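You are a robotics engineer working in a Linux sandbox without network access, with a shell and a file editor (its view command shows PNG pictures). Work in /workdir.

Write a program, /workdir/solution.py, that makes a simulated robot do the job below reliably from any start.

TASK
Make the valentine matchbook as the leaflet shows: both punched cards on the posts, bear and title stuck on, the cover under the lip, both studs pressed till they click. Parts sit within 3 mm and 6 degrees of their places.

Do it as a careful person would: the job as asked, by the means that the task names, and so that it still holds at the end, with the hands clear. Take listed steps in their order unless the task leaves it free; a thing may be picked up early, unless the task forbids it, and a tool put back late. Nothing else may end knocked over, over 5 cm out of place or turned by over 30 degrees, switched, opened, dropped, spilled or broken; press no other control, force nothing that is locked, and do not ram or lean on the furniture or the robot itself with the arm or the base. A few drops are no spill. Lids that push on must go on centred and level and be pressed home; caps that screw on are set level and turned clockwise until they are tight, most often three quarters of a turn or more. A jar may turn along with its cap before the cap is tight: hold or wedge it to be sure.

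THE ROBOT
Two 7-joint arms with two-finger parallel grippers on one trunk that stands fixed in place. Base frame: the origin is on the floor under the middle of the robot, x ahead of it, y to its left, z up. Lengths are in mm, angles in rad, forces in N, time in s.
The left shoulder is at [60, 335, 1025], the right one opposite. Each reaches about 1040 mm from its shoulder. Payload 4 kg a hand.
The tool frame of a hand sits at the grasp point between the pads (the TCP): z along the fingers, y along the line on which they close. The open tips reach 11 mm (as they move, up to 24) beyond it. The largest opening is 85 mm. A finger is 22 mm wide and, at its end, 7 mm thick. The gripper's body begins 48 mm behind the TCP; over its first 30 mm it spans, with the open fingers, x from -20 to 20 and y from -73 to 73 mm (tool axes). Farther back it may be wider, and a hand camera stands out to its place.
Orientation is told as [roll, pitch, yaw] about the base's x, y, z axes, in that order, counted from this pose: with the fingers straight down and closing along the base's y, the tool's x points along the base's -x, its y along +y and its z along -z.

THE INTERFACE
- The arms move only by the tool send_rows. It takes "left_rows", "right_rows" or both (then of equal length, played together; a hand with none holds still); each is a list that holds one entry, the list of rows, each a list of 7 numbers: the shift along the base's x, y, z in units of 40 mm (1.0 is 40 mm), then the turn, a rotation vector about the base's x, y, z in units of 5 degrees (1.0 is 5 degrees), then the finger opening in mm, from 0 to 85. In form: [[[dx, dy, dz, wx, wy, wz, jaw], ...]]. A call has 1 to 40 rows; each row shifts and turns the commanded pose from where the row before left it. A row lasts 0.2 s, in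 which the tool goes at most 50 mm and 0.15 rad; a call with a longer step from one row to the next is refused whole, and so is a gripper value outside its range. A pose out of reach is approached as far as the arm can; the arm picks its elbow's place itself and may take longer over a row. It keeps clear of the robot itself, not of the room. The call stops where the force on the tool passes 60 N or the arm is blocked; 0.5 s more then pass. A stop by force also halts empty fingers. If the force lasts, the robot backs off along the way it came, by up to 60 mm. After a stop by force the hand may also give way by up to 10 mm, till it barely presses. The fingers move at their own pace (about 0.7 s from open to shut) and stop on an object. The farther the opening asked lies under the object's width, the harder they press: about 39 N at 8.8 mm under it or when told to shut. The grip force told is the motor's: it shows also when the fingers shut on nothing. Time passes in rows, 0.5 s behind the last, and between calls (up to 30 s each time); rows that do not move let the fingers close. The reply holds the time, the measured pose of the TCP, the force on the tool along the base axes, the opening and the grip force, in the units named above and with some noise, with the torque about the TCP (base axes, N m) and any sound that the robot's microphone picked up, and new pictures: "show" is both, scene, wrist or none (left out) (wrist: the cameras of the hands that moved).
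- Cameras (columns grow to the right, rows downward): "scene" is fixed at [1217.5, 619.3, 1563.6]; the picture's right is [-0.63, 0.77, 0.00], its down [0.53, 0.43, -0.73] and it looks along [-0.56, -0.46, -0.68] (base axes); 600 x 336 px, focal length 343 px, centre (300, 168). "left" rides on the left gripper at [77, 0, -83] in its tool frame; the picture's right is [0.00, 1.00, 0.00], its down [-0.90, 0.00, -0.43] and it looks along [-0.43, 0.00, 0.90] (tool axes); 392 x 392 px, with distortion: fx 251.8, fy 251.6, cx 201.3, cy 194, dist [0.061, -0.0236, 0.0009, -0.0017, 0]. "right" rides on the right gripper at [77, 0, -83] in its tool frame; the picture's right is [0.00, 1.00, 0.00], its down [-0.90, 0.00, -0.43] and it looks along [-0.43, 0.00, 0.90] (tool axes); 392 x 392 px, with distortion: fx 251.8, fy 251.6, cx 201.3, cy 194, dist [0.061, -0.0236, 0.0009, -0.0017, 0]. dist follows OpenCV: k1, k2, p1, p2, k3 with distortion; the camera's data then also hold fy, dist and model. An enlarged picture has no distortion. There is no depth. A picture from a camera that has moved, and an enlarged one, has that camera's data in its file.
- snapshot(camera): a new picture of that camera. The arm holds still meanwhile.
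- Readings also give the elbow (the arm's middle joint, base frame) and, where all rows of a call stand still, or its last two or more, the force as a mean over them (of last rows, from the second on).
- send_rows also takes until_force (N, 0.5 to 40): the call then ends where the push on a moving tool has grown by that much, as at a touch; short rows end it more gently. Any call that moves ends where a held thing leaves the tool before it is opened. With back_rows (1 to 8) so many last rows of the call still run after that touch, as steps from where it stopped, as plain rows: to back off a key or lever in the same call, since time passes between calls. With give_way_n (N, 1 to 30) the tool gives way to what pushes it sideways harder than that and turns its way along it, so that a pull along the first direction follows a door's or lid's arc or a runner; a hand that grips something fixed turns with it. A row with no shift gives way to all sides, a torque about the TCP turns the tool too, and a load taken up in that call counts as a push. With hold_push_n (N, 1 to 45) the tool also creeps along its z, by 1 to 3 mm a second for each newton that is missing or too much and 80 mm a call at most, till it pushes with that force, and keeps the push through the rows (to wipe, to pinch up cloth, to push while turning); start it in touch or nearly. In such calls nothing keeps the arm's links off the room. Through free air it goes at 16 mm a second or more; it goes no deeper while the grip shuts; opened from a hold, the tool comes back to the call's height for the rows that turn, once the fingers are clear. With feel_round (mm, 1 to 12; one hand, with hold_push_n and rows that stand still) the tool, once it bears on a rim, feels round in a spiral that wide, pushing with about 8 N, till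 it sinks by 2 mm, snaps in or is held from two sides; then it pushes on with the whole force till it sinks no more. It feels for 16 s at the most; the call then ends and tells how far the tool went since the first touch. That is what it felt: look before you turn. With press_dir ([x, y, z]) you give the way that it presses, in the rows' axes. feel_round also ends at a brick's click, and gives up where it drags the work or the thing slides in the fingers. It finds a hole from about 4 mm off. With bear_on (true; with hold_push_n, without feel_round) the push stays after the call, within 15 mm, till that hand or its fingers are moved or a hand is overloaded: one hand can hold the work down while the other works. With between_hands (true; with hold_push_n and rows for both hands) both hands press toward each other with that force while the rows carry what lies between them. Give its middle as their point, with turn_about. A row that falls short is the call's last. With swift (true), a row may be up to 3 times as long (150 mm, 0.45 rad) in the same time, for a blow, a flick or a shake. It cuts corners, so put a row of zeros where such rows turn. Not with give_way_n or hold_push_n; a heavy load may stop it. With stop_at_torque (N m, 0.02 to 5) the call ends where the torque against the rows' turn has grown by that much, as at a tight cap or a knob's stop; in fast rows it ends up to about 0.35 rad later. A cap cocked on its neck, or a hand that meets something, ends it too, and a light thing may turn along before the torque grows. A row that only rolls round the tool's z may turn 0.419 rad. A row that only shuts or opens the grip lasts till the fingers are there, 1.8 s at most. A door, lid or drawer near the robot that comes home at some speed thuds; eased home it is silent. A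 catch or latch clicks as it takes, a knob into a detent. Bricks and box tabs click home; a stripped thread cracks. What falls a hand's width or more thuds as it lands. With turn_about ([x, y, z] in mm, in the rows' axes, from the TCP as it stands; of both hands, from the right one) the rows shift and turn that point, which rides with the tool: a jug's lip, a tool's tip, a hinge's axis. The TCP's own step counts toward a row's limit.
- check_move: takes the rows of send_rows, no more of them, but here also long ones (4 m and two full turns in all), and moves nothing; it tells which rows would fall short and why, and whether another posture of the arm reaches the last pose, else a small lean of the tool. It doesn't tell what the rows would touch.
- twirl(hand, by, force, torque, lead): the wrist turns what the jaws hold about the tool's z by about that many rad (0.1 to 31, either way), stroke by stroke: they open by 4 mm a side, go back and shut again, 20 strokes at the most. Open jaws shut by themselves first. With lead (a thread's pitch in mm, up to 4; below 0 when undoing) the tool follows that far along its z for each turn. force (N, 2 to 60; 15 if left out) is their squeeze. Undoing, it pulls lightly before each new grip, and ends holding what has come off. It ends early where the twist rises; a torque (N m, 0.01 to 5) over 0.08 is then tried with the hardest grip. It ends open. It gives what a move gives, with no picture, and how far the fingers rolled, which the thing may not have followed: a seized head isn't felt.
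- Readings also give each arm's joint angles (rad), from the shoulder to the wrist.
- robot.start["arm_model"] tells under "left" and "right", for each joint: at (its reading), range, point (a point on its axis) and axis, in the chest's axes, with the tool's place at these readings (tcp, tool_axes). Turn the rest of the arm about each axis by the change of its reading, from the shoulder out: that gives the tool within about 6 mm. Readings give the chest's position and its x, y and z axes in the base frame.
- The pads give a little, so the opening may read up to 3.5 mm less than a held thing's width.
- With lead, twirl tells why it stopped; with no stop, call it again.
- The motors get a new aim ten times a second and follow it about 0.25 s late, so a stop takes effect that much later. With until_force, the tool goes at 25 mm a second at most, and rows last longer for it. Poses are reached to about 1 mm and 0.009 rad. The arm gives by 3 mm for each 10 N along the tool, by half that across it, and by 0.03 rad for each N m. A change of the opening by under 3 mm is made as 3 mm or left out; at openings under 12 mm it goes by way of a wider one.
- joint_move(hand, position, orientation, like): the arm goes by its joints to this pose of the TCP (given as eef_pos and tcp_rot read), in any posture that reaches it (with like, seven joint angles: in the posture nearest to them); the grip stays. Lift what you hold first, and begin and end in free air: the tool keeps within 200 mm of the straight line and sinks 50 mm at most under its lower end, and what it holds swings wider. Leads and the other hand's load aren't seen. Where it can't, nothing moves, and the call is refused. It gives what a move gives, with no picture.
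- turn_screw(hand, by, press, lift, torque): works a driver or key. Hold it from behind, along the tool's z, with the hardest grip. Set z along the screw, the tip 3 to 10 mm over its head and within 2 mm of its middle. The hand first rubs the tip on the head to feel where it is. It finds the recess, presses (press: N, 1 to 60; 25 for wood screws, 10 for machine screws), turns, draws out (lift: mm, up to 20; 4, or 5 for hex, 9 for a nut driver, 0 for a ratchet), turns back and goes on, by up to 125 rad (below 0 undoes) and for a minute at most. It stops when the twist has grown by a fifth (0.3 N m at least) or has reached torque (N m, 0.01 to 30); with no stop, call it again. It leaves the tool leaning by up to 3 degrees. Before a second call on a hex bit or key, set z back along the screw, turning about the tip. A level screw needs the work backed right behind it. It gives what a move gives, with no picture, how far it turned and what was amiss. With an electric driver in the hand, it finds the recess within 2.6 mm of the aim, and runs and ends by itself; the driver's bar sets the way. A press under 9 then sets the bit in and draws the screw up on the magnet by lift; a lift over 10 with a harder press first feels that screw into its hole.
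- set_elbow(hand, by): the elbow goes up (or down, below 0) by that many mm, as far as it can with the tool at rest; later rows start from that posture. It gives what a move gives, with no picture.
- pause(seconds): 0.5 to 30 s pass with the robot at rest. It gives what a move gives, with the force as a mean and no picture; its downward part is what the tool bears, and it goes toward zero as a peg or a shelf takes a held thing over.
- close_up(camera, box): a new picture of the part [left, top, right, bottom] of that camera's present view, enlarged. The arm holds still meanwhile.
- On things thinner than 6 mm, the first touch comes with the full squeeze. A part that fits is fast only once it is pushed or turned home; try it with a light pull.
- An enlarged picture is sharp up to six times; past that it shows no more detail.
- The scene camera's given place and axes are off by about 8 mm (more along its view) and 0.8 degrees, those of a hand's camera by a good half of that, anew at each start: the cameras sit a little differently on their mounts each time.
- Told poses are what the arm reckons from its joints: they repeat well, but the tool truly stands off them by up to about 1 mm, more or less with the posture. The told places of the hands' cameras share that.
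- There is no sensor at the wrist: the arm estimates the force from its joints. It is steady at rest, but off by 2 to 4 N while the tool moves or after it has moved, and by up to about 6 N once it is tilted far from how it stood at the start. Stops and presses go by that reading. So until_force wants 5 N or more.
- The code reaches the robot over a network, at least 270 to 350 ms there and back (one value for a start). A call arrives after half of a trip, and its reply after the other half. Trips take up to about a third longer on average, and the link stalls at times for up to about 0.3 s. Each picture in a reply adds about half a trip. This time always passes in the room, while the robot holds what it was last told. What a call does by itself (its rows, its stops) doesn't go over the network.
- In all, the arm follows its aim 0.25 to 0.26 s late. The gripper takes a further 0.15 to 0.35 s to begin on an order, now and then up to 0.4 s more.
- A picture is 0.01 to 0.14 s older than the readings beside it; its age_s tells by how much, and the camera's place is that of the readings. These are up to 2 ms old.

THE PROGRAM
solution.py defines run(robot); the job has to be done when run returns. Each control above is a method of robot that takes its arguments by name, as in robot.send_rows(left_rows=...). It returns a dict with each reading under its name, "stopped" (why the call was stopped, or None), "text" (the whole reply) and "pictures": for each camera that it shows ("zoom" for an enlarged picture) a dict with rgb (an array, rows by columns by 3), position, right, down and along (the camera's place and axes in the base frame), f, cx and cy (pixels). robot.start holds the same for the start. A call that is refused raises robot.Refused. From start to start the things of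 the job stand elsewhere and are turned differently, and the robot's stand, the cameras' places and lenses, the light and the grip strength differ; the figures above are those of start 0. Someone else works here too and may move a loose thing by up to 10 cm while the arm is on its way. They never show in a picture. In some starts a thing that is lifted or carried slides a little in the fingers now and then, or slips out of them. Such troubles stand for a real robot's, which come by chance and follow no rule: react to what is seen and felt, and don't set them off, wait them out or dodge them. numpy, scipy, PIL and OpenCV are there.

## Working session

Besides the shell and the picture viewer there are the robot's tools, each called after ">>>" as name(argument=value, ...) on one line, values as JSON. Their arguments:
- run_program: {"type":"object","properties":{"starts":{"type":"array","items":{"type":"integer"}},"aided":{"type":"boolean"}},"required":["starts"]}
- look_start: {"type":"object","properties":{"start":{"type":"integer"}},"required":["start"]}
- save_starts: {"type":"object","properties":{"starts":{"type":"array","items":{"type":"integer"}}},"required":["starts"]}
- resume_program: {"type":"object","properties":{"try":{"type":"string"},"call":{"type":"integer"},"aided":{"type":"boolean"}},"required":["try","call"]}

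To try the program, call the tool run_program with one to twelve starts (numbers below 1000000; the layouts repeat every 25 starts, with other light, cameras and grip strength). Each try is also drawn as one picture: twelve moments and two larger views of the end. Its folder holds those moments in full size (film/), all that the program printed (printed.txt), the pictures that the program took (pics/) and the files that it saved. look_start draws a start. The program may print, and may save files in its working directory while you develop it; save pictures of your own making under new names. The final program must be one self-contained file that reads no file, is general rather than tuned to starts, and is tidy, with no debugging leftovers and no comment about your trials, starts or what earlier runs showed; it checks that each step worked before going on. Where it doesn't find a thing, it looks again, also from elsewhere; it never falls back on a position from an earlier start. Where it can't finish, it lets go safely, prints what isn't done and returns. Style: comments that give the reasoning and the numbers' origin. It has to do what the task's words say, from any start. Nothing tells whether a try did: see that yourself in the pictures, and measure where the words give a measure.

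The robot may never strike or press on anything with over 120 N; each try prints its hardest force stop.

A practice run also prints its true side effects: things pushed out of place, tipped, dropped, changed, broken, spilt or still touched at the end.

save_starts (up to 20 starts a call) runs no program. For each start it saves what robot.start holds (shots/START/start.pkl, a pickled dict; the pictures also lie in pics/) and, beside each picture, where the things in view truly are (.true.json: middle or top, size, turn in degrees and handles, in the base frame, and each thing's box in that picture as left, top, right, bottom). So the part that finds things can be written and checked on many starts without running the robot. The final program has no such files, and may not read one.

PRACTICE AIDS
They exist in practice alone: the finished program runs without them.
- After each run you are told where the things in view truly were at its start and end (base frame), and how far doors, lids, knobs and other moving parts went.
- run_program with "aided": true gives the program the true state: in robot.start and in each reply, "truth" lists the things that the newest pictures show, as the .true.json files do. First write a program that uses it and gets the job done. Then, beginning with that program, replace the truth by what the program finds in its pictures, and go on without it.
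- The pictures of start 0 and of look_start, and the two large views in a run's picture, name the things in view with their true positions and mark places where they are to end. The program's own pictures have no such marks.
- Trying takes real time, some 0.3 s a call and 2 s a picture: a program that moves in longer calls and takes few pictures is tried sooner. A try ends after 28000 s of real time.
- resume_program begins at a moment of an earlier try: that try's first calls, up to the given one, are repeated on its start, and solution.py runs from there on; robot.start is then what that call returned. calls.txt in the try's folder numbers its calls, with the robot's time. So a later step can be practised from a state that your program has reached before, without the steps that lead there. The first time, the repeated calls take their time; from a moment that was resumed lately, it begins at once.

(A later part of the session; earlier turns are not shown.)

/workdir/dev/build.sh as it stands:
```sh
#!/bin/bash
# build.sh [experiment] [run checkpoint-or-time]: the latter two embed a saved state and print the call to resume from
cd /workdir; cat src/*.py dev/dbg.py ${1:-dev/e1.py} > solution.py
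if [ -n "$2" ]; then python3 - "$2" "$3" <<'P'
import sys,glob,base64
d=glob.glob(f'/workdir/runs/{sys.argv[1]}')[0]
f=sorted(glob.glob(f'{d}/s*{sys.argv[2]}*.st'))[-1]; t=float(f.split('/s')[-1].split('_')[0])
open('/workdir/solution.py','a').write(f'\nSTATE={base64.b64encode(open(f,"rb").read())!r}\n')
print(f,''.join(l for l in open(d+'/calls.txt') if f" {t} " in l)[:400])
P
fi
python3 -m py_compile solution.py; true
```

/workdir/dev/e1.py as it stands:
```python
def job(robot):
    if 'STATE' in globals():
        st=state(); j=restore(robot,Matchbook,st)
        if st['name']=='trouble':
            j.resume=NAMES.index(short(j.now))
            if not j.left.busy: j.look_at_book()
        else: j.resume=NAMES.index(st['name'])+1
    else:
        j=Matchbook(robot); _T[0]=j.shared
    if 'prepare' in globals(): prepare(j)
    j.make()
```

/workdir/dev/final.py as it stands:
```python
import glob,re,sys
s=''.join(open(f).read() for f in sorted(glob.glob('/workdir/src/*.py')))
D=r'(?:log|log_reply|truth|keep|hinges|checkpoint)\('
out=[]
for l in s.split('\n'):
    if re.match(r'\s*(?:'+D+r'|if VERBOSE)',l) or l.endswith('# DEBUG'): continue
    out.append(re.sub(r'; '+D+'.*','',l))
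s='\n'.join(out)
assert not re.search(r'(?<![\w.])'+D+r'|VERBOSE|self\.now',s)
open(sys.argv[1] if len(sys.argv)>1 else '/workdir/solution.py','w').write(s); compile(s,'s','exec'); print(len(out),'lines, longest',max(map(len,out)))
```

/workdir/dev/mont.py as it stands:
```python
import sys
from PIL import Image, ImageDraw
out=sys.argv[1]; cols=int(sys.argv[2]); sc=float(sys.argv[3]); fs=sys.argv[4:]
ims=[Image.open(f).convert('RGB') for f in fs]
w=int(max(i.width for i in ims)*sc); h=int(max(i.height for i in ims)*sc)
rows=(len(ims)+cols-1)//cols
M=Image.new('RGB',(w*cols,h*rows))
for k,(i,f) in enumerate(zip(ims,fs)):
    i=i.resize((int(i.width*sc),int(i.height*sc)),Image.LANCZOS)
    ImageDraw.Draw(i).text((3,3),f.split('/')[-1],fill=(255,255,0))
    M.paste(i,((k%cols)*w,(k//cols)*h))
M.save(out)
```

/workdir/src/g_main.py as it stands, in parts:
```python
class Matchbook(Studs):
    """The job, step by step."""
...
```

```bash
cd /workdir; python3 dev/final.py && cp solution.py /tmp/final_094.py && rm -rf /tmp/src_094 && cp -r src /tmp/src_094; diff /tmp/final_088.py solution.py; python3 -m pyflakes solution.py 2>/dev/null; grep -n -i -E "\btrial|start [0-9]|run [0-9]|debug|truth|open\(" solution.py
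```

```text
1847 lines, longest 130
14a15
> from scipy.sparse.csgraph import dijkstra
924c925
<         """The wrap's edges give its frame; the posts, which matter most, refine it unless they are hidden."""
---
>         """The wrap's ends may be out of view, so only the posts tell its place along y. Glare may spoil one of them."""
926,929c927,934
<         with suppress(Failure):
<             a, b = (self.book.local(self.see_socket(picture, x).origin) - (x, 43, POST_TOP) for x in (18, -18))
<             if np.linalg.norm(a - b) < 1.5:
<                 self.book = self.book.moved((a + b) / 2)
---
>         shifts = []
>         for x, y in POSTS:
>             with suppress(Failure):
>                 shifts.append(self.book.local(self.see_socket(picture, x).origin) - (x, y, POST_TOP))
>         shifts = [shift for shift in shifts if abs(shift[0]) < 1.5]     # along x the wrap's sides are right to 0.5 mm
>         if not shifts:
>             raise Failure("the posts are not where they should be")
>         self.book = self.book.moved(np.mean(shifts, 0))
1154c1159,1160
<             arm.lower(carrying(held, place(POST_TOP + 2)), 5, 3, 1.5, 0)
---
>             arm.shift(5 * UP, rest=0)       # had it sagged in the fingers, its edge would push the posts away
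>             arm.lower(carrying(held, place(POST_TOP + 2)), 6, 3, 1.5, 0)
1471a1478,1494
> def lane(start, goal, boxes):
>     """The corners of a way over the board that shuns edges: a stud that falls on one is flung aside, even off the table.
> 
>     Edges that face along x count most, as the table is narrow that way. One of 11 mm is worth a detour of 150 mm.
>     """
>     cells = plane_grid(Frame((0, 0, 0)), 200, 400, 4)
>     step_x, step_y = np.gradient(heights(boxes, cells.reshape(-1, 3)).reshape(cells.shape[:2]))
>     risk = 1 + cv2.GaussianBlur(0.6 * step_x ** 2 + 0.25 * step_y ** 2, (0, 0), 3)
>     nodes = np.array([start[:2], goal[:2], *itertools.product(np.linspace(-70, 70, 9), range(-240, 141, 20))])
>     lines = np.linspace(nodes[:, None], nodes[None], 50) - cells[0, 0, :2]
>     costs = map_coordinates(risk, np.moveaxis(lines, -1, 0) / 4, order=1, mode="nearest").mean(0) * cdist(nodes, nodes)
>     onward, way = dijkstra(costs + 10, indices=1, return_predecessors=True)[1], [0]     # a corner counts as 10 mm
>     while way[-1] != 1:
>         way.append(onward[way[-1]])
>     return nodes[way]
> 
> 
1608c1631
<         arm.seize(14.5, 0)                  # 14 mm across, 16 from top to point
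---
>         arm.seize(15.5, 0)                  # 14 mm across, 16.3 from top to point
1613a1637,1643
>         def poses(corners):
>             """At the table's height, 10 mm apart, the hand turning evenly on the way."""
>             lengths = np.r_[0, np.linalg.norm(np.diff(corners, axis=0), axis=1).cumsum()]
>             steps = arm.between(Frame((0, 0, 0), arm.tool.axes), Frame(lengths[-1] * UP, goal.axes), 10)
>             points = [self.board(*(np.interp(step.origin[2], lengths, c) for c in corners.T), TABLE + PIN) for step in steps]
>             return [posed(held.origin, step.axes, point) for step, point in zip(steps, points)]
> 
1615c1645
<             return next((up for up in range(0, 60, 2) if clearance(raised(pose, up).seen_from(self.board), balls, boxes) > 4), 60)
---
>             return next((up for up in range(0, 80, 2) if clearance(raised(pose, up).seen_from(self.board), balls, boxes) > 4), 80)
1617,1621c1647,1657
<         start, goal = (Frame(pose(held.origin), pose.axes) for pose in (arm.tool, goal))
<         balls, boxes = np.vstack([hand_balls(14), [*held.origin, PIN]]), ROOM + grown(self.obstacles(start.origin), 0, SAG - 3)
<         poses = [posed(held.origin, step.axes, step.origin) for step in arm.between(start, goal, 10)]
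<         lifts = maximum_filter1d([lift(pose) for pose in poses], 5)         # the arm lags by a row or two
<         arm.go(*map(raised, poses, lifts), speed=12)
---
>         things = self.obstacles(arm.tool(held.origin))
>         balls, boxes = np.vstack([hand_balls(14), [*held.origin, PIN]]), ROOM + grown(things, 0, SAG - 3)
>         corners = lane(*self.board.local([arm.tool(held.origin), goal(held.origin)]), ROOM + things)
>         for way in (poses(corners), poses(corners[[0, -1]])):       # straight on if the arm cannot go round
>             lifts = [lift(pose) for pose in way]
>             for end, pose in ((0, arm.tool), (-1, goal)):
>                 lifts[end] = max(lifts[end], pose.origin[2] - way[end].origin[2])
>             way = list(map(raised, way, maximum_filter1d(lifts, 5)))        # the arm lags by a row or two
>             if all(map(arm.reaches, way)) and self.apart(way, 14):
>                 break
>         arm.go(*way, speed=12)
1800a1837,1838
>                 if arm.source is None:
>                     arm.grip(max(arm.jaw, 10))      # shut fingers may have caught a flap
```

>>> run_program(starts=[165,166,167,168,169,170,171,172,173,174,175,176])

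```text
start 165: the program ran to its end; ended at 797 s after 376 calls; force stops 0; side effects: none; picture: runs/094_start165/film.png
truly, at the start (base frame, mm): blue punched card middle [675.0, 205.0, 771.0], turned 178.0 degrees; pink punched card middle [675.0, -225.0, 771.0], turned -178.0 degrees; padded bear sticker middle [580.0, 188.0, 771.0], turned 180.0 degrees; padded title sticker middle [580.0, -245.0, 771.0], turned 180.0 degrees; red press stud middle [565.0, 82.0, 766.0], turned 157.0 degrees; red press stud middle [663.0, -145.0, 766.0], turned -61.0 degrees; matchbook leaflet middle [639.0, 502.0, 883.0], turned -90.0 degrees; matchbook wrap front cover middle [640.0, -83.0, 768.0], turned to -0.0 degrees (shut 90.0, open 0.0); matchbook wrap spine middle [640.0, -36.0, 768.0], turned to -0.0 degrees (shut 90.0, open 0.0); matchbook wrap middle [640.0, 20.0, 768.0], turned 180.0 degrees; grey project board middle [635.0, -10.0, 760.0], turned -90.0 degrees; matchbook wrap foot fold middle [640.0, 76.0, 768.0], turned to 0.0 degrees (shut 90.0, open 0.0); matchbook wrap lip middle [640.0, 91.0, 768.0], turned to 0.0 degrees (shut 90.0, open 0.0)
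truly, at the end (base frame, mm): blue punched card middle [638.0, 23.0, 770.0], turned 179.0 degrees; padded bear sticker middle [637.0, 15.0, 773.0], turned 179.0 degrees; padded title sticker middle [638.0, -14.0, 777.0], turned 180.0 degrees; red press stud middle [620.0, 64.0, 780.0], turned 155.0 degrees; matchbook leaflet middle [639.0, 502.0, 883.0], turned -90.0 degrees
truly, parts that move: matchbook wrap front cover turns from 90 (shut) to 0 (open) degrees: -0 at the start, -0 to 96.2 on the way, 94.5 at the end; matchbook wrap spine turns from 90 (shut) to 0 (open) degrees: -0 at the start, -1.4 to 118.3 on the way, 85 at the end; matchbook wrap foot fold turns from 90 (shut) to 0 (open) degrees: 0 at the start, -0.6 to 120 on the way, 101.4 at the end; matchbook wrap lip turns from 90 (shut) to 0 (open) degrees: 0 at the start, 0 to 90 on the way, 76.4 at the end

start 166: the program ran to its end; ended at 865 s after 389 calls; force stops 0; side effects: none; picture: runs/094_start166/film.png
truly, at the start (base frame, mm): blue punched card middle [625.0, 155.0, 771.0], turned 178.0 degrees; pink punched card middle [625.0, -275.0, 771.0], turned -178.0 degrees; padded bear sticker middle [530.0, 138.0, 771.0], turned 180.0 degrees; padded title sticker middle [530.0, -295.0, 771.0], turned 180.0 degrees; red press stud middle [562.0, -198.0, 766.0], turned -81.0 degrees; red press stud middle [476.0, -76.0, 758.0], turned 137.0 degrees; matchbook wrap front cover middle [590.0, -133.0, 768.0], turned to -0.0 degrees (shut 90.0, open 0.0); matchbook wrap spine middle [590.0, -86.0, 768.0], turned to -0.0 degrees (shut 90.0, open 0.0); grey project board middle [585.0, -60.0, 760.0], turned -90.0 degrees; matchbook wrap middle [590.0, -30.0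, 768.0], turned 180.0 degrees; matchbook wrap foot fold middle [590.0, 26.0, 768.0], turned to 0.0 degrees (shut 90.0, open 0.0); matchbook wrap lip middle [590.0, 41.0, 768.0], turned to 0.0 degrees (shut 90.0, open 0.0); floral card scrap middle [786.0, -204.0, 756.0], turned -92.0 degrees; matchbook leaflet middle [573.0, 442.0, 883.0], turned -87.0 degrees; decorated library card middle [868.0, -128.0, 765.0], turned -68.0 degrees; word sticker middle [746.0, -455.0, 751.0], turned -90.0 degrees
truly, at the end (base frame, mm): blue punched card middle [594.0, -28.0, 770.0], turned 179.0 degrees; padded bear sticker middle [594.0, -38.0, 773.0], turned 179.0 degrees; padded title sticker middle [593.0, -66.0, 777.0], turned 179.0 degrees; red press stud middle [577.0, 13.0, 780.0], turned -136.0 degrees; red press stud middle [613.0, 12.0, 780.0], turned -65.0 degrees; matchbook leaflet middle [573.0, 442.0, 883.0], turned -87.0 degrees; word sticker middle [746.0, -455.0, 751.0], turned -90.0 degrees
truly, parts that move: matchbook wrap front cover turns from 90 (shut) to 0 (open) degrees: -0 at the start, -0 to 95.4 on the way, 88.6 at the end; matchbook wrap spine turns from 90 (shut) to 0 (open) degrees: -0 at the start, -1.7 to 118.3 on the way, 90.9 at the end; matchbook wrap foot fold turns from 90 (shut) to 0 (open) degrees: 0 at the start, -1 to 115.6 on the way, 101.1 at the end; matchbook wrap lip turns from 90 (shut) to 0 (open) degrees: 0 at the start, -3.8 to 94.6 on the way, 76.9 at the end; punch lever turns from 0 (shut) to 13 (open) degrees: -0 at the start, -0 to -0 on the way, -0 at the end
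trouble: no stud is to be seen where one should be
trouble: something slipped out of the right hand

start 167: the program ran to its end; ended at 1046 s after 533 calls; force stops 0; side effects: none; picture: runs/094_start167/film.png
truly, at the start (base frame, mm): blue punched card middle [675.0, 155.0, 771.0], turned 178.0 degrees; pink punched card middle [675.0, -275.0, 771.0], turned -178.0 degrees; padded bear sticker middle [580.0, 138.0, 771.0], turned 180.0 degrees; padded title sticker middle [580.0, -295.0, 771.0], turned 180.0 degrees; red press stud middle [521.0, -173.0, 758.0], turned -173.0 degrees; red press stud middle [585.0, -190.0, 765.0], turned 88.0 degrees; matchbook wrap front cover middle [640.0, -133.0, 768.0], turned to -0.0 degrees (shut 90.0, open 0.0); matchbook wrap spine middle [640.0, -86.0, 768.0], turned to -0.0 degrees (shut 90.0, open 0.0); grey project board middle [635.0, -60.0, 760.0], turned -90.0 degrees; matchbook wrap middle [640.0, -30.0, 768.0], turned 180.0 degrees; matchbook wrap foot fold middle [640.0, 26.0, 768.0], turned to 0.0 degrees (shut 90.0, open 0.0); matchbook wrap lip middle [640.0, 41.0, 768.0], turned to 0.0 degrees (shut 90.0, open 0.0); matchbook leaflet middle [610.0, 484.0, 883.0], turned -90.0 degrees; floral card scrap middle [836.0, -204.0, 756.0], turned -92.0 degrees
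truly, at the end (base frame, mm): blue punched card middle [637.0, -26.0, 770.0], turned -180.0 degrees; padded bear sticker middle [638.0, -36.0, 773.0], turned 180.0 degrees; padded title sticker middle [637.0, -64.0, 777.0], turned 179.0 degrees; matchbook leaflet middle [610.0, 484.0, 883.0], turned -90.0 degrees
truly, parts that move: matchbook wrap front cover turns from 90 (shut) to 0 (open) degrees: -0 at the start, -0.1 to 103.4 on the way, 101.4 at the end; matchbook wrap spine turns from 90 (shut) to 0 (open) degrees: -0 at the start, -2 to 118.2 on the way, 77.9 at the end; matchbook wrap foot fold turns from 90 (shut) to 0 (open) degrees: 0 at the start, -0.5 to 119.6 on the way, 100.8 at the end; matchbook wrap lip turns from 90 (shut) to 0 (open) degrees: 0 at the start, -5.2 to 94.8 on the way, 77.1 at the end
trouble: the blue card does not go onto the posts

start 168: the program ran to its end; ended at 896 s after 428 calls; force stops 0; side effects: none; picture: runs/094_start168/film.png
truly, at the start (base frame, mm): blue punched card middle [675.0, 205.0, 771.0], turned 178.0 degrees; pink punched card middle [675.0, -225.0, 771.0], turned -178.0 degrees; padded bear sticker middle [580.0, 188.0, 771.0], turned 180.0 degrees; padded title sticker middle [580.0, -245.0, 771.0], turned 180.0 degrees; red press stud middle [579.0, 95.0, 766.0], turned -22.0 degrees; red press stud middle [536.0, -163.0, 766.0], turned -56.0 degrees; matchbook wrap front cover middle [640.0, -83.0, 768.0], turned to -0.0 degrees (shut 90.0, open 0.0); matchbook wrap spine middle [640.0, -36.0, 768.0], turned to -0.0 degrees (shut 90.0, open 0.0); grey project board middle [635.0, -10.0, 760.0], turned -90.0 degrees; matchbook wrap middle [640.0, 20.0,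 768.0], turned 180.0 degrees; matchbook leaflet middle [643.0, 527.0, 883.0], turned -91.0 degrees; matchbook wrap foot fold middle [640.0, 76.0, 768.0], turned to 0.0 degrees (shut 90.0, open 0.0); matchbook wrap lip middle [640.0, 91.0, 768.0], turned to 0.0 degrees (shut 90.0, open 0.0); floral card scrap middle [836.0, -154.0, 756.0], turned -92.0 degrees
truly, at the end (base frame, mm): blue punched card middle [639.0, 21.0, 770.0], turned 179.0 degrees; padded bear sticker middle [638.0, 12.0, 773.0], turned 179.0 degrees; padded title sticker middle [638.0, -16.0, 777.0], turned 180.0 degrees; red press stud middle [657.0, 62.0, 780.0], turned -23.0 degrees; red press stud middle [621.0, 62.0, 780.0], turned -56.0 degrees; matchbook leaflet middle [643.0, 527.0, 883.0], turned -91.0 degrees
truly, parts that move: matchbook wrap front cover turns from 90 (shut) to 0 (open) degrees: -0 at the start, -0 to 95.7 on the way, 92.2 at the end; matchbook wrap spine turns from 90 (shut) to 0 (open) degrees: -0 at the start, -1.9 to 118.1 on the way, 87.3 at the end; matchbook wrap foot fold turns from 90 (shut) to 0 (open) degrees: 0 at the start, 0 to 118.1 on the way, 101.6 at the end; matchbook wrap lip turns from 90 (shut) to 0 (open) degrees: 0 at the start, -1.7 to 83.2 on the way, 76.3 at the end
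trouble: something slipped out of the right hand
trouble: something slipped out of the right hand
trouble: something slipped out of the right hand

start 169: the program ran to its end; ended at 770 s after 365 calls; force stops 0; side effects: none; picture: runs/094_start169/film.png
truly, at the start (base frame, mm): blue punched card middle [725.0, 255.0, 771.0], turned 178.0 degrees; pink punched card middle [725.0, -175.0, 771.0], turned -178.0 degrees; padded bear sticker middle [630.0, 238.0, 771.0], turned 180.0 degrees; padded title sticker middle [630.0, -195.0, 771.0], turned 180.0 degrees; red press stud middle [671.0, -92.0, 766.0], turned -107.0 degrees; red press stud middle [632.0, -2.0, 766.0], turned 155.0 degrees; matchbook leaflet middle [671.0, 596.0, 883.0], turned -86.0 degrees; matchbook wrap lip middle [690.0, 141.0, 768.0], turned to 0.0 degrees (shut 90.0, open 0.0); matchbook wrap foot fold middle [690.0, 126.0, 768.0], turned to 0.0 degrees (shut 90.0, open 0.0); matchbook wrap front cover middle [690.0, -33.0, 768.0], turned to -0.0 degrees (shut 90.0, open 0.0); matchbook wrap spine middle [690.0, 14.0, 768.0], turned to -0.0 degrees (shut 90.0, open 0.0); matchbook wrap middle [690.0, 70.0, 768.0], turned 180.0 degrees; grey project board middle [685.0, 40.0, 760.0], turned -90.0 degrees
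truly, at the end (base frame, mm): blue punched card middle [689.0, 72.0, 770.0], turned 179.0 degrees; padded bear sticker middle [689.0, 62.0, 773.0], turned 179.0 degrees; padded title sticker middle [688.0, 34.0, 777.0], turned 179.0 degrees; matchbook leaflet middle [671.0, 596.0, 883.0], turned -86.0 degrees
truly, parts that move: matchbook wrap lip turns from 90 (shut) to 0 (open) degrees: 0 at the start, 0 to 86.5 on the way, 76.3 at the end; matchbook wrap foot fold turns from 90 (shut) to 0 (open) degrees: 0 at the start, 0 to 118.2 on the way, 101.5 at the end; matchbook wrap front cover turns from 90 (shut) to 0 (open) degrees: -0 at the start, -0 to 97.2 on the way, 95.5 at the end; matchbook wrap spine turns from 90 (shut) to 0 (open) degrees: -0 at the start, -1.5 to 119.3 on the way, 84 at the end

start 170: the program ran to its end; ended at 866 s after 402 calls; force stops 0; side effects: none; picture: runs/094_start170/film.png
truly, at the start (base frame, mm): blue punched card middle [725.0, 155.0, 771.0], turned 178.0 degrees; pink punched card middle [725.0, -275.0, 771.0], turned -178.0 degrees; padded bear sticker middle [630.0, 138.0, 771.0], turned 180.0 degrees; padded title sticker middle [630.0, -295.0, 771.0], turned 180.0 degrees; red press stud middle [577.0, -54.0, 758.0], turned -126.0 degrees; matchbook wrap front cover middle [690.0, -133.0, 768.0], turned to -0.0 degrees (shut 90.0, open 0.0); matchbook wrap spine middle [690.0, -86.0, 768.0], turned to -0.0 degrees (shut 90.0, open 0.0); matchbook leaflet middle [688.0, 465.0, 883.0], turned -85.0 degrees; grey project board middle [685.0, -60.0, 760.0], turned -90.0 degrees; matchbook wrap middle [690.0, -30.0, 768.0], turned 180.0 degrees; matchbook wrap lip middle [690.0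, 41.0, 768.0], turned to 0.0 degrees (shut 90.0, open 0.0); matchbook wrap foot fold middle [690.0, 26.0, 768.0], turned to 0.0 degrees (shut 90.0, open 0.0)
truly, at the end (base frame, mm): blue punched card middle [692.0, -30.0, 770.0], turned 180.0 degrees; padded bear sticker middle [691.0, -40.0, 773.0], turned 179.0 degrees; padded title sticker middle [692.0, -68.0, 777.0], turned 179.0 degrees; red press stud middle [711.0, 11.0, 780.0], turned -174.0 degrees; red press stud middle [675.0, 11.0, 780.0], turned -52.0 degrees; matchbook leaflet middle [688.0, 465.0, 883.0], turned -85.0 degrees
truly, parts that move: matchbook wrap front cover turns from 90 (shut) to 0 (open) degrees: -0 at the start, -0 to 95.1 on the way, 93.6 at the end; matchbook wrap spine turns from 90 (shut) to 0 (open) degrees: -0 at the start, -1 to 118.7 on the way, 85.9 at the end; matchbook wrap lip turns from 90 (shut) to 0 (open) degrees: 0 at the start, 0 to 85.3 on the way, 76.6 at the end; matchbook wrap foot fold turns from 90 (shut) to 0 (open) degrees: 0 at the start, 0 to 118.3 on the way, 101.2 at the end

start 171: the program ran to its end; ended at 802 s after 366 calls; force stops 0; side effects: none; picture: runs/094_start171/film.png
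truly, at the start (base frame, mm): blue punched card middle [675.0, 155.0, 771.0], turned 178.0 degrees; pink punched card middle [675.0, -275.0, 771.0], turned -178.0 degrees; padded bear sticker middle [580.0, 138.0, 771.0], turned 180.0 degrees; padded title sticker middle [580.0, -295.0, 771.0], turned 180.0 degrees; red press stud middle [603.0, -228.0, 766.0], turned 47.0 degrees; red press stud middle [610.0, -266.0, 766.0], turned 120.0 degrees; matchbook wrap front cover middle [640.0, -133.0, 768.0], turned to -0.0 degrees (shut 90.0, open 0.0); matchbook wrap lip middle [640.0, 41.0, 768.0], turned to 0.0 degrees (shut 90.0, open 0.0); matchbook leaflet middle [641.0, 458.0, 883.0], turned -85.0 degrees; matchbook wrap spine middle [640.0, -86.0, 768.0], turned to -0.0 degrees (shut 90.0, open 0.0); matchbook wrap foot fold middle [640.0, 26.0, 768.0], turned to 0.0 degrees (shut 90.0, open 0.0); grey project board middle [635.0, -60.0, 760.0], turned -90.0 degrees; matchbook wrap middle [640.0, -30.0, 768.0], turned 180.0 degrees; floral card scrap middle [836.0, -204.0, 756.0], turned -92.0 degrees
truly, at the end (base frame, mm): blue punched card middle [641.0, -28.0, 770.0], turned 178.0 degrees; padded bear sticker middle [641.0, -38.0, 773.0], turned 178.0 degrees; padded title sticker middle [641.0, -65.0, 777.0], turned 178.0 degrees; matchbook leaflet middle [641.0, 458.0, 883.0], turned -85.0 degrees
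truly, parts that move: matchbook wrap front cover turns from 90 (shut) to 0 (open) degrees: -0 at the start, -0 to 95.7 on the way, 92.4 at the end; matchbook wrap lip turns from 90 (shut) to 0 (open) degrees: 0 at the start, 0 to 94.6 on the way, 76.9 at the end; matchbook wrap spine turns from 90 (shut) to 0 (open) degrees: -0 at the start, -1.7 to 118.6 on the way, 87.1 at the end; matchbook wrap foot fold turns from 90 (shut) to 0 (open) degrees: 0 at the start, 0 to 118.1 on the way, 101.1 at the end

start 172: the program ran to its end; ended at 811 s after 381 calls; force stops 0; side effects: none; picture: runs/094_start172/film.png
truly, at the start (base frame, mm): blue punched card middle [675.0, 55.0, 771.0], turned 178.0 degrees; pink punched card middle [675.0, -375.0, 771.0], turned -178.0 degrees; padded bear sticker middle [580.0, 38.0, 771.0], turned 180.0 degrees; padded title sticker middle [580.0, -395.0, 771.0], turned 180.0 degrees; red press stud middle [511.0, -335.0, 758.0], turned 15.0 degrees; red press stud middle [702.0, -291.0, 766.0], turned 98.0 degrees; matchbook wrap front cover middle [640.0, -233.0, 768.0], turned to -0.0 degrees (shut 90.0, open 0.0); matchbook wrap spine middle [640.0, -186.0, 768.0], turned to -0.0 degrees (shut 90.0, open 0.0); grey project board middle [635.0, -160.0, 760.0], turned -90.0 degrees; matchbook wrap middle [640.0, -130.0, 768.0], turned 180.0 degrees; matchbook wrap foot fold middle [640.0, -74.0, 768.0], turned to 0.0 degrees (shut 90.0, open 0.0); matchbook wrap lip middle [640.0, -59.0, 768.0], turned to 0.0 degrees (shut 90.0, open 0.0); matchbook leaflet middle [624.0, 366.0, 883.0], turned -89.0 degrees; floral card scrap middle [836.0, -304.0, 756.0], turned -92.0 degrees
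truly, at the end (base frame, mm): blue punched card middle [640.0, -129.0, 770.0], turned 180.0 degrees; padded bear sticker middle [641.0, -137.0, 773.0], turned 179.0 degrees; padded title sticker middle [640.0, -165.0, 777.0], turned -180.0 degrees; red press stud middle [658.0, -87.0, 780.0], turned 98.0 degrees; matchbook leaflet middle [624.0, 366.0, 883.0], turned -89.0 degrees; matchbook wrap spine middle [640.0, -182.0, 772.0], turned to 89.7 degrees (shut 90.0, open 0.0)
truly, parts that move: matchbook wrap front cover turns from 90 (shut) to 0 (open) degrees: -0 at the start, -0 to 96 on the way, 89.9 at the end; matchbook wrap spine turns from 90 (shut) to 0 (open) degrees: -0 at the start, -1.6 to 119.3 on the way, 89.7 at the end; matchbook wrap foot fold turns from 90 (shut) to 0 (open) degrees: 0 at the start, 0 to 113.4 on the way, 100.9 at the end; matchbook wrap lip turns from 90 (shut) to 0 (open) degrees: 0 at the start, 0 to 90.2 on the way, 77 at the end

start 173: the program ran to its end; ended at 772 s after 365 calls; force stops 0; side effects: none; picture: runs/094_start173/film.png
truly, at the start (base frame, mm): blue punched card middle [725.0, 155.0, 771.0], turned 178.0 degrees; pink punched card middle [725.0, -275.0, 771.0], turned -178.0 degrees; padded bear sticker middle [630.0, 138.0, 771.0], turned 180.0 degrees; padded title sticker middle [630.0, -295.0, 771.0], turned 180.0 degrees; red press stud middle [589.0, -98.0, 766.0], turned -109.0 degrees; red press stud middle [755.0, -104.0, 766.0], turned -56.0 degrees; matchbook wrap front cover middle [690.0, -133.0, 768.0], turned to -0.0 degrees (shut 90.0, open 0.0); matchbook wrap spine middle [690.0, -86.0, 768.0], turned to -0.0 degrees (shut 90.0, open 0.0);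 grey project board middle [685.0, -60.0, 760.0], turned -90.0 degrees; matchbook wrap middle [690.0, -30.0, 768.0], turned 180.0 degrees
truly, at the end (base frame, mm): blue punched card middle [692.0, -26.0, 770.0], turned 180.0 degrees; padded bear sticker middle [692.0, -35.0, 773.0], turned 179.0 degrees; padded title sticker middle [692.0, -63.0, 777.0], turned -180.0 degrees; red press stud middle [674.0, 16.0, 780.0], turned -109.0 degrees; matchbook leaflet middle [662.0, 493.0, 883.0], turned -89.0 degrees
truly, parts that move: matchbook wrap front cover turns from 90 (shut) to 0 (open) degrees: -0 at the start, -0 to 95.2 on the way, 90.2 at the end; matchbook wrap spine turns from 90 (shut) to 0 (open) degrees: -0 at the start, -1.5 to 118.2 on the way, 89.3 at the end; matchbook wrap lip turns from 90 (shut) to 0 (open) degrees: 0 at the start, -1.8 to 89.1 on the way, 76.5 at the end; matchbook wrap foot fold turns from 90 (shut) to 0 (open) degrees: 0 at the start, 0 to 119.9 on the way, 101.4 at the end

start 174: the program ran to its end; ended at 840 s after 386 calls; force stops 0; side effects: none; picture: runs/094_start174/film.png
truly, at the start (base frame, mm): blue punched card middle [675.0, 105.0, 771.0], turned 178.0 degrees; pink punched card middle [675.0, -325.0, 771.0], turned -178.0 degrees; padded bear sticker middle [580.0, 88.0, 771.0], turned 180.0 degrees; padded title sticker middle [580.0, -345.0, 771.0], turned 180.0 degrees; red press stud middle [713.0, -209.0, 766.0], turned 87.0 degrees; red press stud middle [749.0, -161.0, 757.0], turned 95.0 degrees; matchbook wrap front cover middle [640.0, -183.0, 768.0], turned to -0.0 degrees (shut 90.0, open 0.0); matchbook wrap lip middle [640.0, -9.0, 768.0], turned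 to 0.0 degrees (shut 90.0, open 0.0); matchbook wrap foot fold middle [640.0, -24.0, 768.0], turned to 0.0 degrees (shut 90.0, open 0.0); matchbook wrap spine middle [640.0, -136.0, 768.0], turned to -0.0 degrees (shut 90.0, open 0.0); grey project board middle [635.0, -110.0, 760.0], turned -90.0 degrees; matchbook wrap middle [640.0, -80.0, 768.0], turned 180.0 degrees; matchbook leaflet middle [635.0, 437.0, 883.0], turned -95.0 degrees; pink library card middle [835.0, 285.0, 750.0], turned -86.0 degrees; floral card scrap middle [836.0, -254.0, 756.0], turned -92.0 degrees
truly, at the end (base frame, mm): blue punched card middle [643.0, -77.0, 770.0], turned -179.0 degrees; padded bear sticker middle [642.0, -87.0, 773.0], turned 179.0 degrees; padded title sticker middle [643.0, -113.0, 777.0], turned -180.0 degrees; red press stud middle [660.0, -35.0, 780.0], turned -43.0 degrees; matchbook leaflet middle [635.0, 437.0, 883.0], turned -95.0 degrees
truly, parts that move: matchbook wrap front cover turns from 90 (shut) to 0 (open) degrees: -0 at the start, -0 to 95.2 on the way, 91.4 at the end; matchbook wrap lip turns from 90 (shut) to 0 (open) degrees: 0 at the start, -4.2 to 94.6 on the way, 77.1 at the end; matchbook wrap foot fold turns from 90 (shut) to 0 (open) degrees: 0 at the start, -0.3 to 117.8 on the way, 100.9 at the end; matchbook wrap spine turns from 90 (shut) to 0 (open) degrees: -0 at the start, -1.4 to 118.4 on the way, 88.1 at the end

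start 175: the program ran to its end; ended at 978 s after 445 calls; force stops 0; side effects: none; picture: runs/094_start175/film.png
truly, at the start (base frame, mm): blue punched card middle [675.0, 155.0, 771.0], turned 178.0 degrees; pink punched card middle [675.0, -275.0, 771.0], turned -178.0 degrees; padded bear sticker middle [580.0, 138.0, 771.0], turned 180.0 degrees; padded title sticker middle [580.0, -295.0, 771.0], turned 180.0 degrees; red press stud middle [496.0, -331.0, 757.0], turned -90.0 degrees; red press stud middle [743.0, -141.0, 758.0], turned -2.0 degrees; matchbook wrap front cover middle [640.0, -133.0, 768.0], turned to -0.0 degrees (shut 90.0, open 0.0); matchbook wrap spine middle [640.0, -86.0, 768.0], turned to -0.0 degrees (shut 90.0, open 0.0); grey project board middle [635.0, -60.0, 760.0], turned -90.0 degrees; matchbook wrap middle [640.0, -30.0, 768.0], turned 180.0 degrees; matchbook wrap foot fold middle [640.0, 26.0, 768.0], turned to 0.0 degrees (shut 90.0, open 0.0); matchbook wrap lip middle [640.0, 41.0, 768.0], turned to 0.0 degrees (shut 90.0, open 0.0); matchbook leaflet middle [635.0, 478.0, 883.0], turned -95.0 degrees; floral card scrap middle [836.0, -204.0, 756.0], turned -92.0 degrees
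truly, at the end (base frame, mm): blue punched card middle [642.0, -28.0, 770.0], turned 179.0 degrees; padded bear sticker middle [642.0, -37.0, 773.0], turned 178.0 degrees; padded title sticker middle [642.0, -66.0, 777.0], turned 179.0 degrees; red press stud middle [625.0, 13.0, 780.0], turned 42.0 degrees; matchbook leaflet middle [635.0, 478.0, 883.0], turned -95.0 degrees
truly, parts that move: matchbook wrap front cover turns from 90 (shut) to 0 (open) degrees: -0 at the start, -0.8 to 97 on the way, 95.2 at the end; matchbook wrap spine turns from 90 (shut) to 0 (open) degrees: -0 at the start, -2.2 to 119 on the way, 84.3 at the end; matchbook wrap foot fold turns from 90 (shut) to 0 (open) degrees: 0 at the start, 0 to 117.3 on the way, 101 at the end; matchbook wrap lip turns from 90 (shut) to 0 (open) degrees: 0 at the start, -2.2 to 95.7 on the way, 76.9 at the end
trouble: something slipped out of the right hand

start 176: the program ran to its end; ended at 776 s after 372 calls; force stops 0; side effects: none; picture: runs/094_start176/film.png
truly, at the start (base frame, mm): blue punched card middle [675.0, 155.0, 771.0], turned 178.0 degrees; pink punched card middle [675.0, -275.0, 771.0], turned -178.0 degrees; padded bear sticker middle [580.0, 138.0, 771.0], turned 180.0 degrees; padded title sticker middle [580.0, -295.0, 771.0], turned 180.0 degrees; red press stud middle [588.0, 52.0, 766.0], turned -38.0 degrees; red press stud middle [722.0, -56.0, 766.0], turned 81.0 degrees; matchbook wrap spine middle [640.0, -86.0, 768.0], turned to -0.0 degrees (shut 90.0, open 0.0); matchbook wrap front cover middle [640.0, -133.0, 768.0], turned to -0.0 degrees (shut 90.0, open 0.0); matchbook leaflet middle [633.0, 479.0, 883.0], turned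 -95.0 degrees; matchbook wrap middle [640.0, -30.0, 768.0], turned 180.0 degrees; grey project board middle [635.0, -60.0, 760.0], turned -90.0 degrees; matchbook wrap foot fold middle [640.0, 26.0, 768.0], turned to 0.0 degrees (shut 90.0, open 0.0); matchbook wrap lip middle [640.0, 41.0, 768.0], turned to 0.0 degrees (shut 90.0, open 0.0)
truly, at the end (base frame, mm): blue punched card middle [640.0, -25.0, 770.0], turned 178.0 degrees; padded bear sticker middle [640.0, -34.0, 773.0], turned 178.0 degrees; padded title sticker middle [639.0, -62.0, 777.0], turned 179.0 degrees; red press stud middle [624.0, 16.0, 780.0], turned -66.0 degrees; red press stud middle [660.0, 16.0, 780.0], turned 80.0 degrees; matchbook leaflet middle [633.0, 479.0, 883.0], turned -95.0 degrees
truly, parts that move: matchbook wrap spine turns from 90 (shut) to 0 (open) degrees: -0 at the start, -2.1 to 118.5 on the way, 82.9 at the end; matchbook wrap front cover turns from 90 (shut) to 0 (open) degrees: -0 at the start, -0 to 99.6 on the way, 96.6 at the end; matchbook wrap foot fold turns from 90 (shut) to 0 (open) degrees: 0 at the start, -0.6 to 113 on the way, 98.4 at the end; matchbook wrap lip turns from 90 (shut) to 0 (open) degrees: 0 at the start, 0 to 99.2 on the way, 79.8 at the end
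```

```bash
cd /workdir; fs=""; for d in runs/094_start*; do f=$(ls $d/pics/*_zoom.png | sort -t/ -k4 -n | tail -2 | head -1); cp $f /tmp/$(basename $d | cut -d_ -f2).png; fs="$fs /tmp/$(basename $d | cut -d_ -f2).png"; done; python3 dev/mont.py /tmp/m.png 4 0.95 $fs; ls runs/094_start167/pics/*zoom.png | sed 's/.*\///' | tr '\n' ' '
```

```text
010_zoom.png 013_zoom.png 015_zoom.png 018_zoom.png 033_zoom.png 036_zoom.png 038_zoom.png 041_zoom.png 054_zoom.png 057_zoom.png 059_zoom.png 062_zoom.png 069_zoom.png 073_zoom.png 076_zoom.png 086_zoom.png 101_zoom.png 104_zoom.png 111_zoom.png 115_zoom.png 117_zoom.png 132_zoom.png 136_zoom.png 138_zoom.png 148_zoom.png 163_zoom.png 165_zoom.png 179_zoom.png 187_zoom.png 190_zoom.png 198_zoom.png 201_zoom.png 204_zoom.png 212_zoom.png 215_zoom.png 218_zoom.png 225_zoom.png 229_zoom.png 232_zoom.png 239_zoom.png 242_zoom.png 246_zoom.png 253_zoom.png 256_zoom.png 259_zoom.png 267_zoom.png 278_zoom.png 280_zoom.png 284_zoom.png 292_zoom.png 295_zoom.png 302_zoom.png 306_zoom.png 309_zoom.png 316_zoom.png 319_zoom.png 322_zoom.png 330_zoom.png 333_zoom.png 336_zoom.png 343_zoom.png 346_zoom.png 349_zoom.png 357_zoom.png 360_zoom.png 363_zoom.png 371_zoom.png 374_zoom.png 381_zoom.png 384_zoom.png 387_zoom.png 389_zoom.png 397_zoom.png 399_zoom.png 422_zoom.png 423_zoom.png 424_zoom.png 438_zoom.png 464_zoom.png 483_zoom.png 487_zoom.png 496_zoom.png 517_zoom.png 526_zoom.png 545_zoom.png 547_zoom.png 554_zoom.png 556_zoom.png 578_zoom.png 581_zoom.png 582_zoom.png 
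```

View /tmp/m.png

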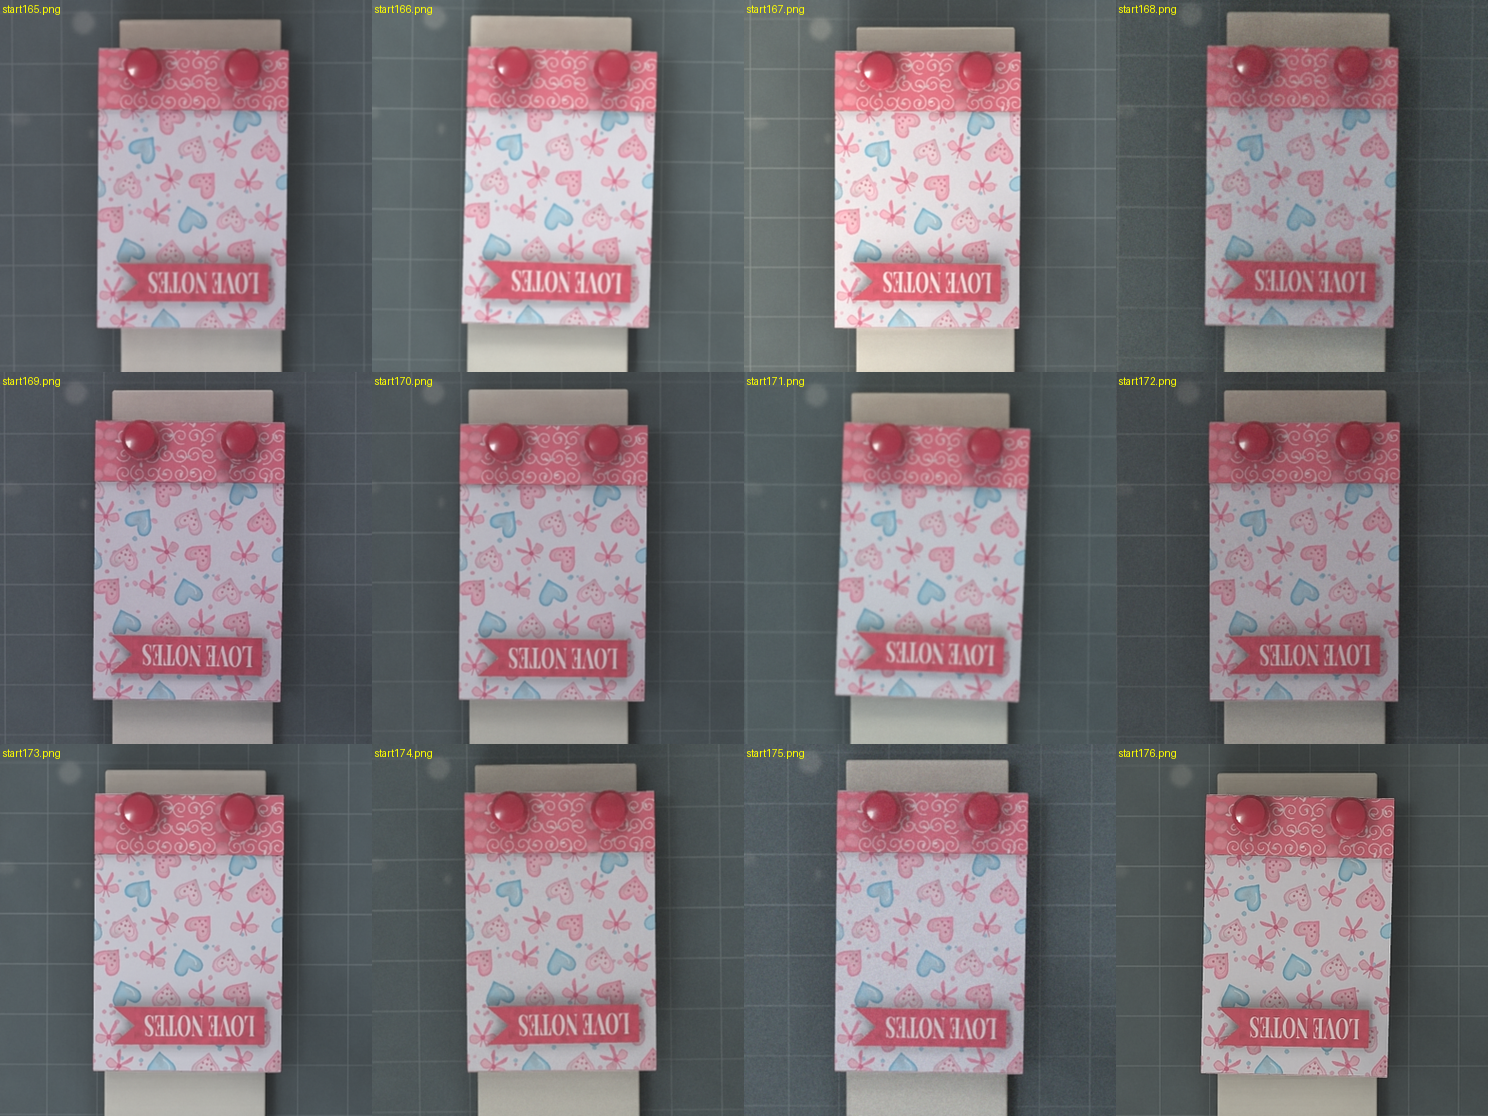

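```bash
cd /workdir; P=runs/094_start167/pics; python3 dev/mont.py /tmp/m.png 6 0.66 $(for n in 187 190 198 201 204 212 215 218 225 229 232 239 242 246 253 256 259 267 278 280 284 292 295 302 306 309 316 319 322 330; do echo $P/${n}_zoom.png; done)
```

```text
(no output)
```

View /tmp/m.png

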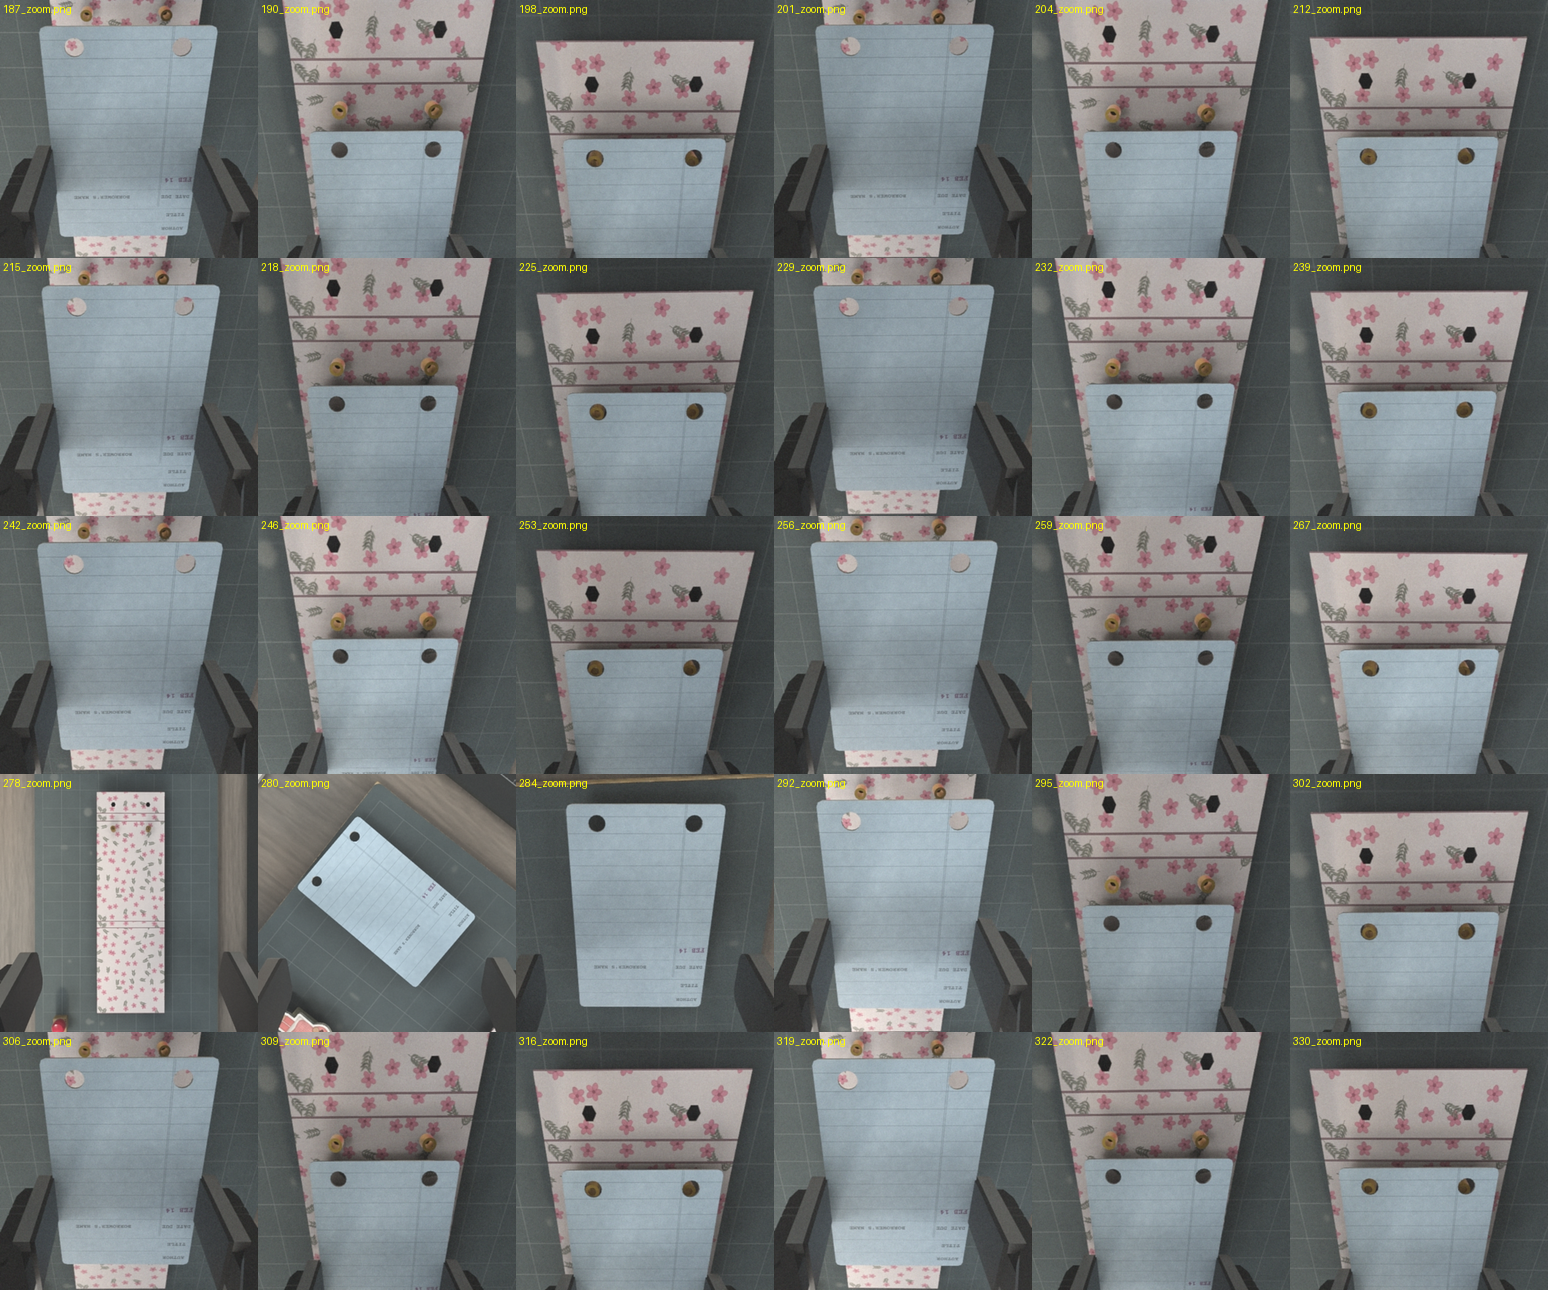

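```bash
cd /workdir; cat > dev/e14.py <<'P'
def prepare(j):
    steps=Matchbook.steps
    Matchbook.steps=lambda j:steps(j)[:5]
P
sed -n '/^def job/,$p' dev/e12.py >> dev/e14.py; dev/build.sh dev/e14.py; for d in runs/09[01]_start* runs/083_start*; do echo "$(basename $d) $(grep -E '^[0-9.]+ (holes|CHECKPOINT (blue|pink))' $d/log.txt | sed -E 's/.*holes \[.*, (.*)\]/\1/; s/.*CHECKPOINT.*/|/' | tr '\n' ' ')"; done
```

```text
090_start138 4.45 | 4.69 | 
090_start141 7.67 4.36 | 4.75 | 
090_start142 4.45 | 3.32 | 
090_start143 3.71 | 4.09 | 
090_start144 4.78 | 5.53 | 
090_start145 3.89 | 3.71 | 
090_start146 4.63 | 5.83 | 
090_start147 
090_start148 
090_start149 3.66 | 3.49 | 
090_start150 3.92 | 3.79 | 
090_start151 
091_start138 3.93 | 4.14 | 
091_start147 5.1 | 3.87 | 
091_start148 4.44 | 4.02 | 
091_start151 4.07 | 3.62 | 
091_start152 
091_start153 3.7 | 6.57 5.27 | 
091_start154 4.27 | 4.75 | 
091_start155 4.74 | 4.72 | 
091_start156 3.77 | 4.17 | 
091_start157 8.45 4.65 | 3.78 | 
091_start158 3.66 | 3.8 | 
091_start159 3.91 | 5.6 | 
083_start101 4.81 | 4.35 | 
083_start107 5.47 | 5.7 | 
083_start108 4.5 | 3.74 | 
083_start109 7.77 4.29 | 4.48 | 
083_start110 3.76 | 4.4 | 
083_start111 5.93 5.1 | 3.88 | 
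083_start112 3.68 | 3.56 | 
083_start113 4.09 | 3.5 | 
083_start114 5.0 | 4.87 | 
083_start115 3.7 | 4.79 | 
083_start116 4.65 | 4.09 | 
083_start95 4.1 | 5.74 | 
```

>>> run_program(starts=[167], aided=true)

```text
start 167: the program ran to its end; ended at 516 s after 268 calls; force stops 0; side effects: none; picture: runs/095_start167/film.png
truly, at the start (base frame, mm): blue punched card middle [675.0, 155.0, 771.0], turned 178.0 degrees; pink punched card middle [675.0, -275.0, 771.0], turned -178.0 degrees; padded bear sticker middle [580.0, 138.0, 771.0], turned 180.0 degrees; padded title sticker middle [580.0, -295.0, 771.0], turned 180.0 degrees; red press stud middle [521.0, -173.0, 758.0], turned -173.0 degrees; red press stud middle [585.0, -190.0, 765.0], turned 88.0 degrees; matchbook wrap front cover middle [640.0, -133.0, 768.0], turned to -0.0 degrees (shut 90.0, open 0.0); matchbook wrap spine middle [640.0, -86.0, 768.0], turned to -0.0 degrees (shut 90.0, open 0.0); grey project board middle [635.0, -60.0, 760.0], turned -90.0 degrees; matchbook wrap middle [640.0, -30.0, 768.0], turned 180.0 degrees; matchbook wrap foot fold middle [640.0, 26.0, 768.0], turned to 0.0 degrees (shut 90.0, open 0.0); matchbook wrap lip middle [640.0, 41.0, 768.0], turned to 0.0 degrees (shut 90.0, open 0.0); matchbook leaflet middle [610.0, 484.0, 883.0], turned -90.0 degrees; floral card scrap middle [836.0, -204.0, 756.0], turned -92.0 degrees
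truly, at the end (base frame, mm): blue punched card middle [639.0, -27.0, 770.0], turned -180.0 degrees; pink punched card middle [640.0, -27.0, 771.0], turned -180.0 degrees; padded bear sticker middle [580.0, 138.0, 771.0], turned 180.0 degrees; padded title sticker middle [580.0, -295.0, 771.0], turned 180.0 degrees; matchbook leaflet middle [610.0, 484.0, 883.0], turned -90.0 degrees
truly, parts that move: matchbook wrap front cover turns from 90 (shut) to 0 (open) degrees: -0 at the start, -0.1 to -0 on the way, -0.1 at the end; matchbook wrap spine turns from 90 (shut) to 0 (open) degrees: -0 at the start, -0 to 0.2 on the way, 0 at the end; matchbook wrap foot fold turns from 90 (shut) to 0 (open) degrees: 0 at the start, 0 to 0.9 on the way, 0.9 at the end; matchbook wrap lip turns from 90 (shut) to 0 (open) degrees: 0 at the start, 0 to 0 on the way, -0 at the end
```

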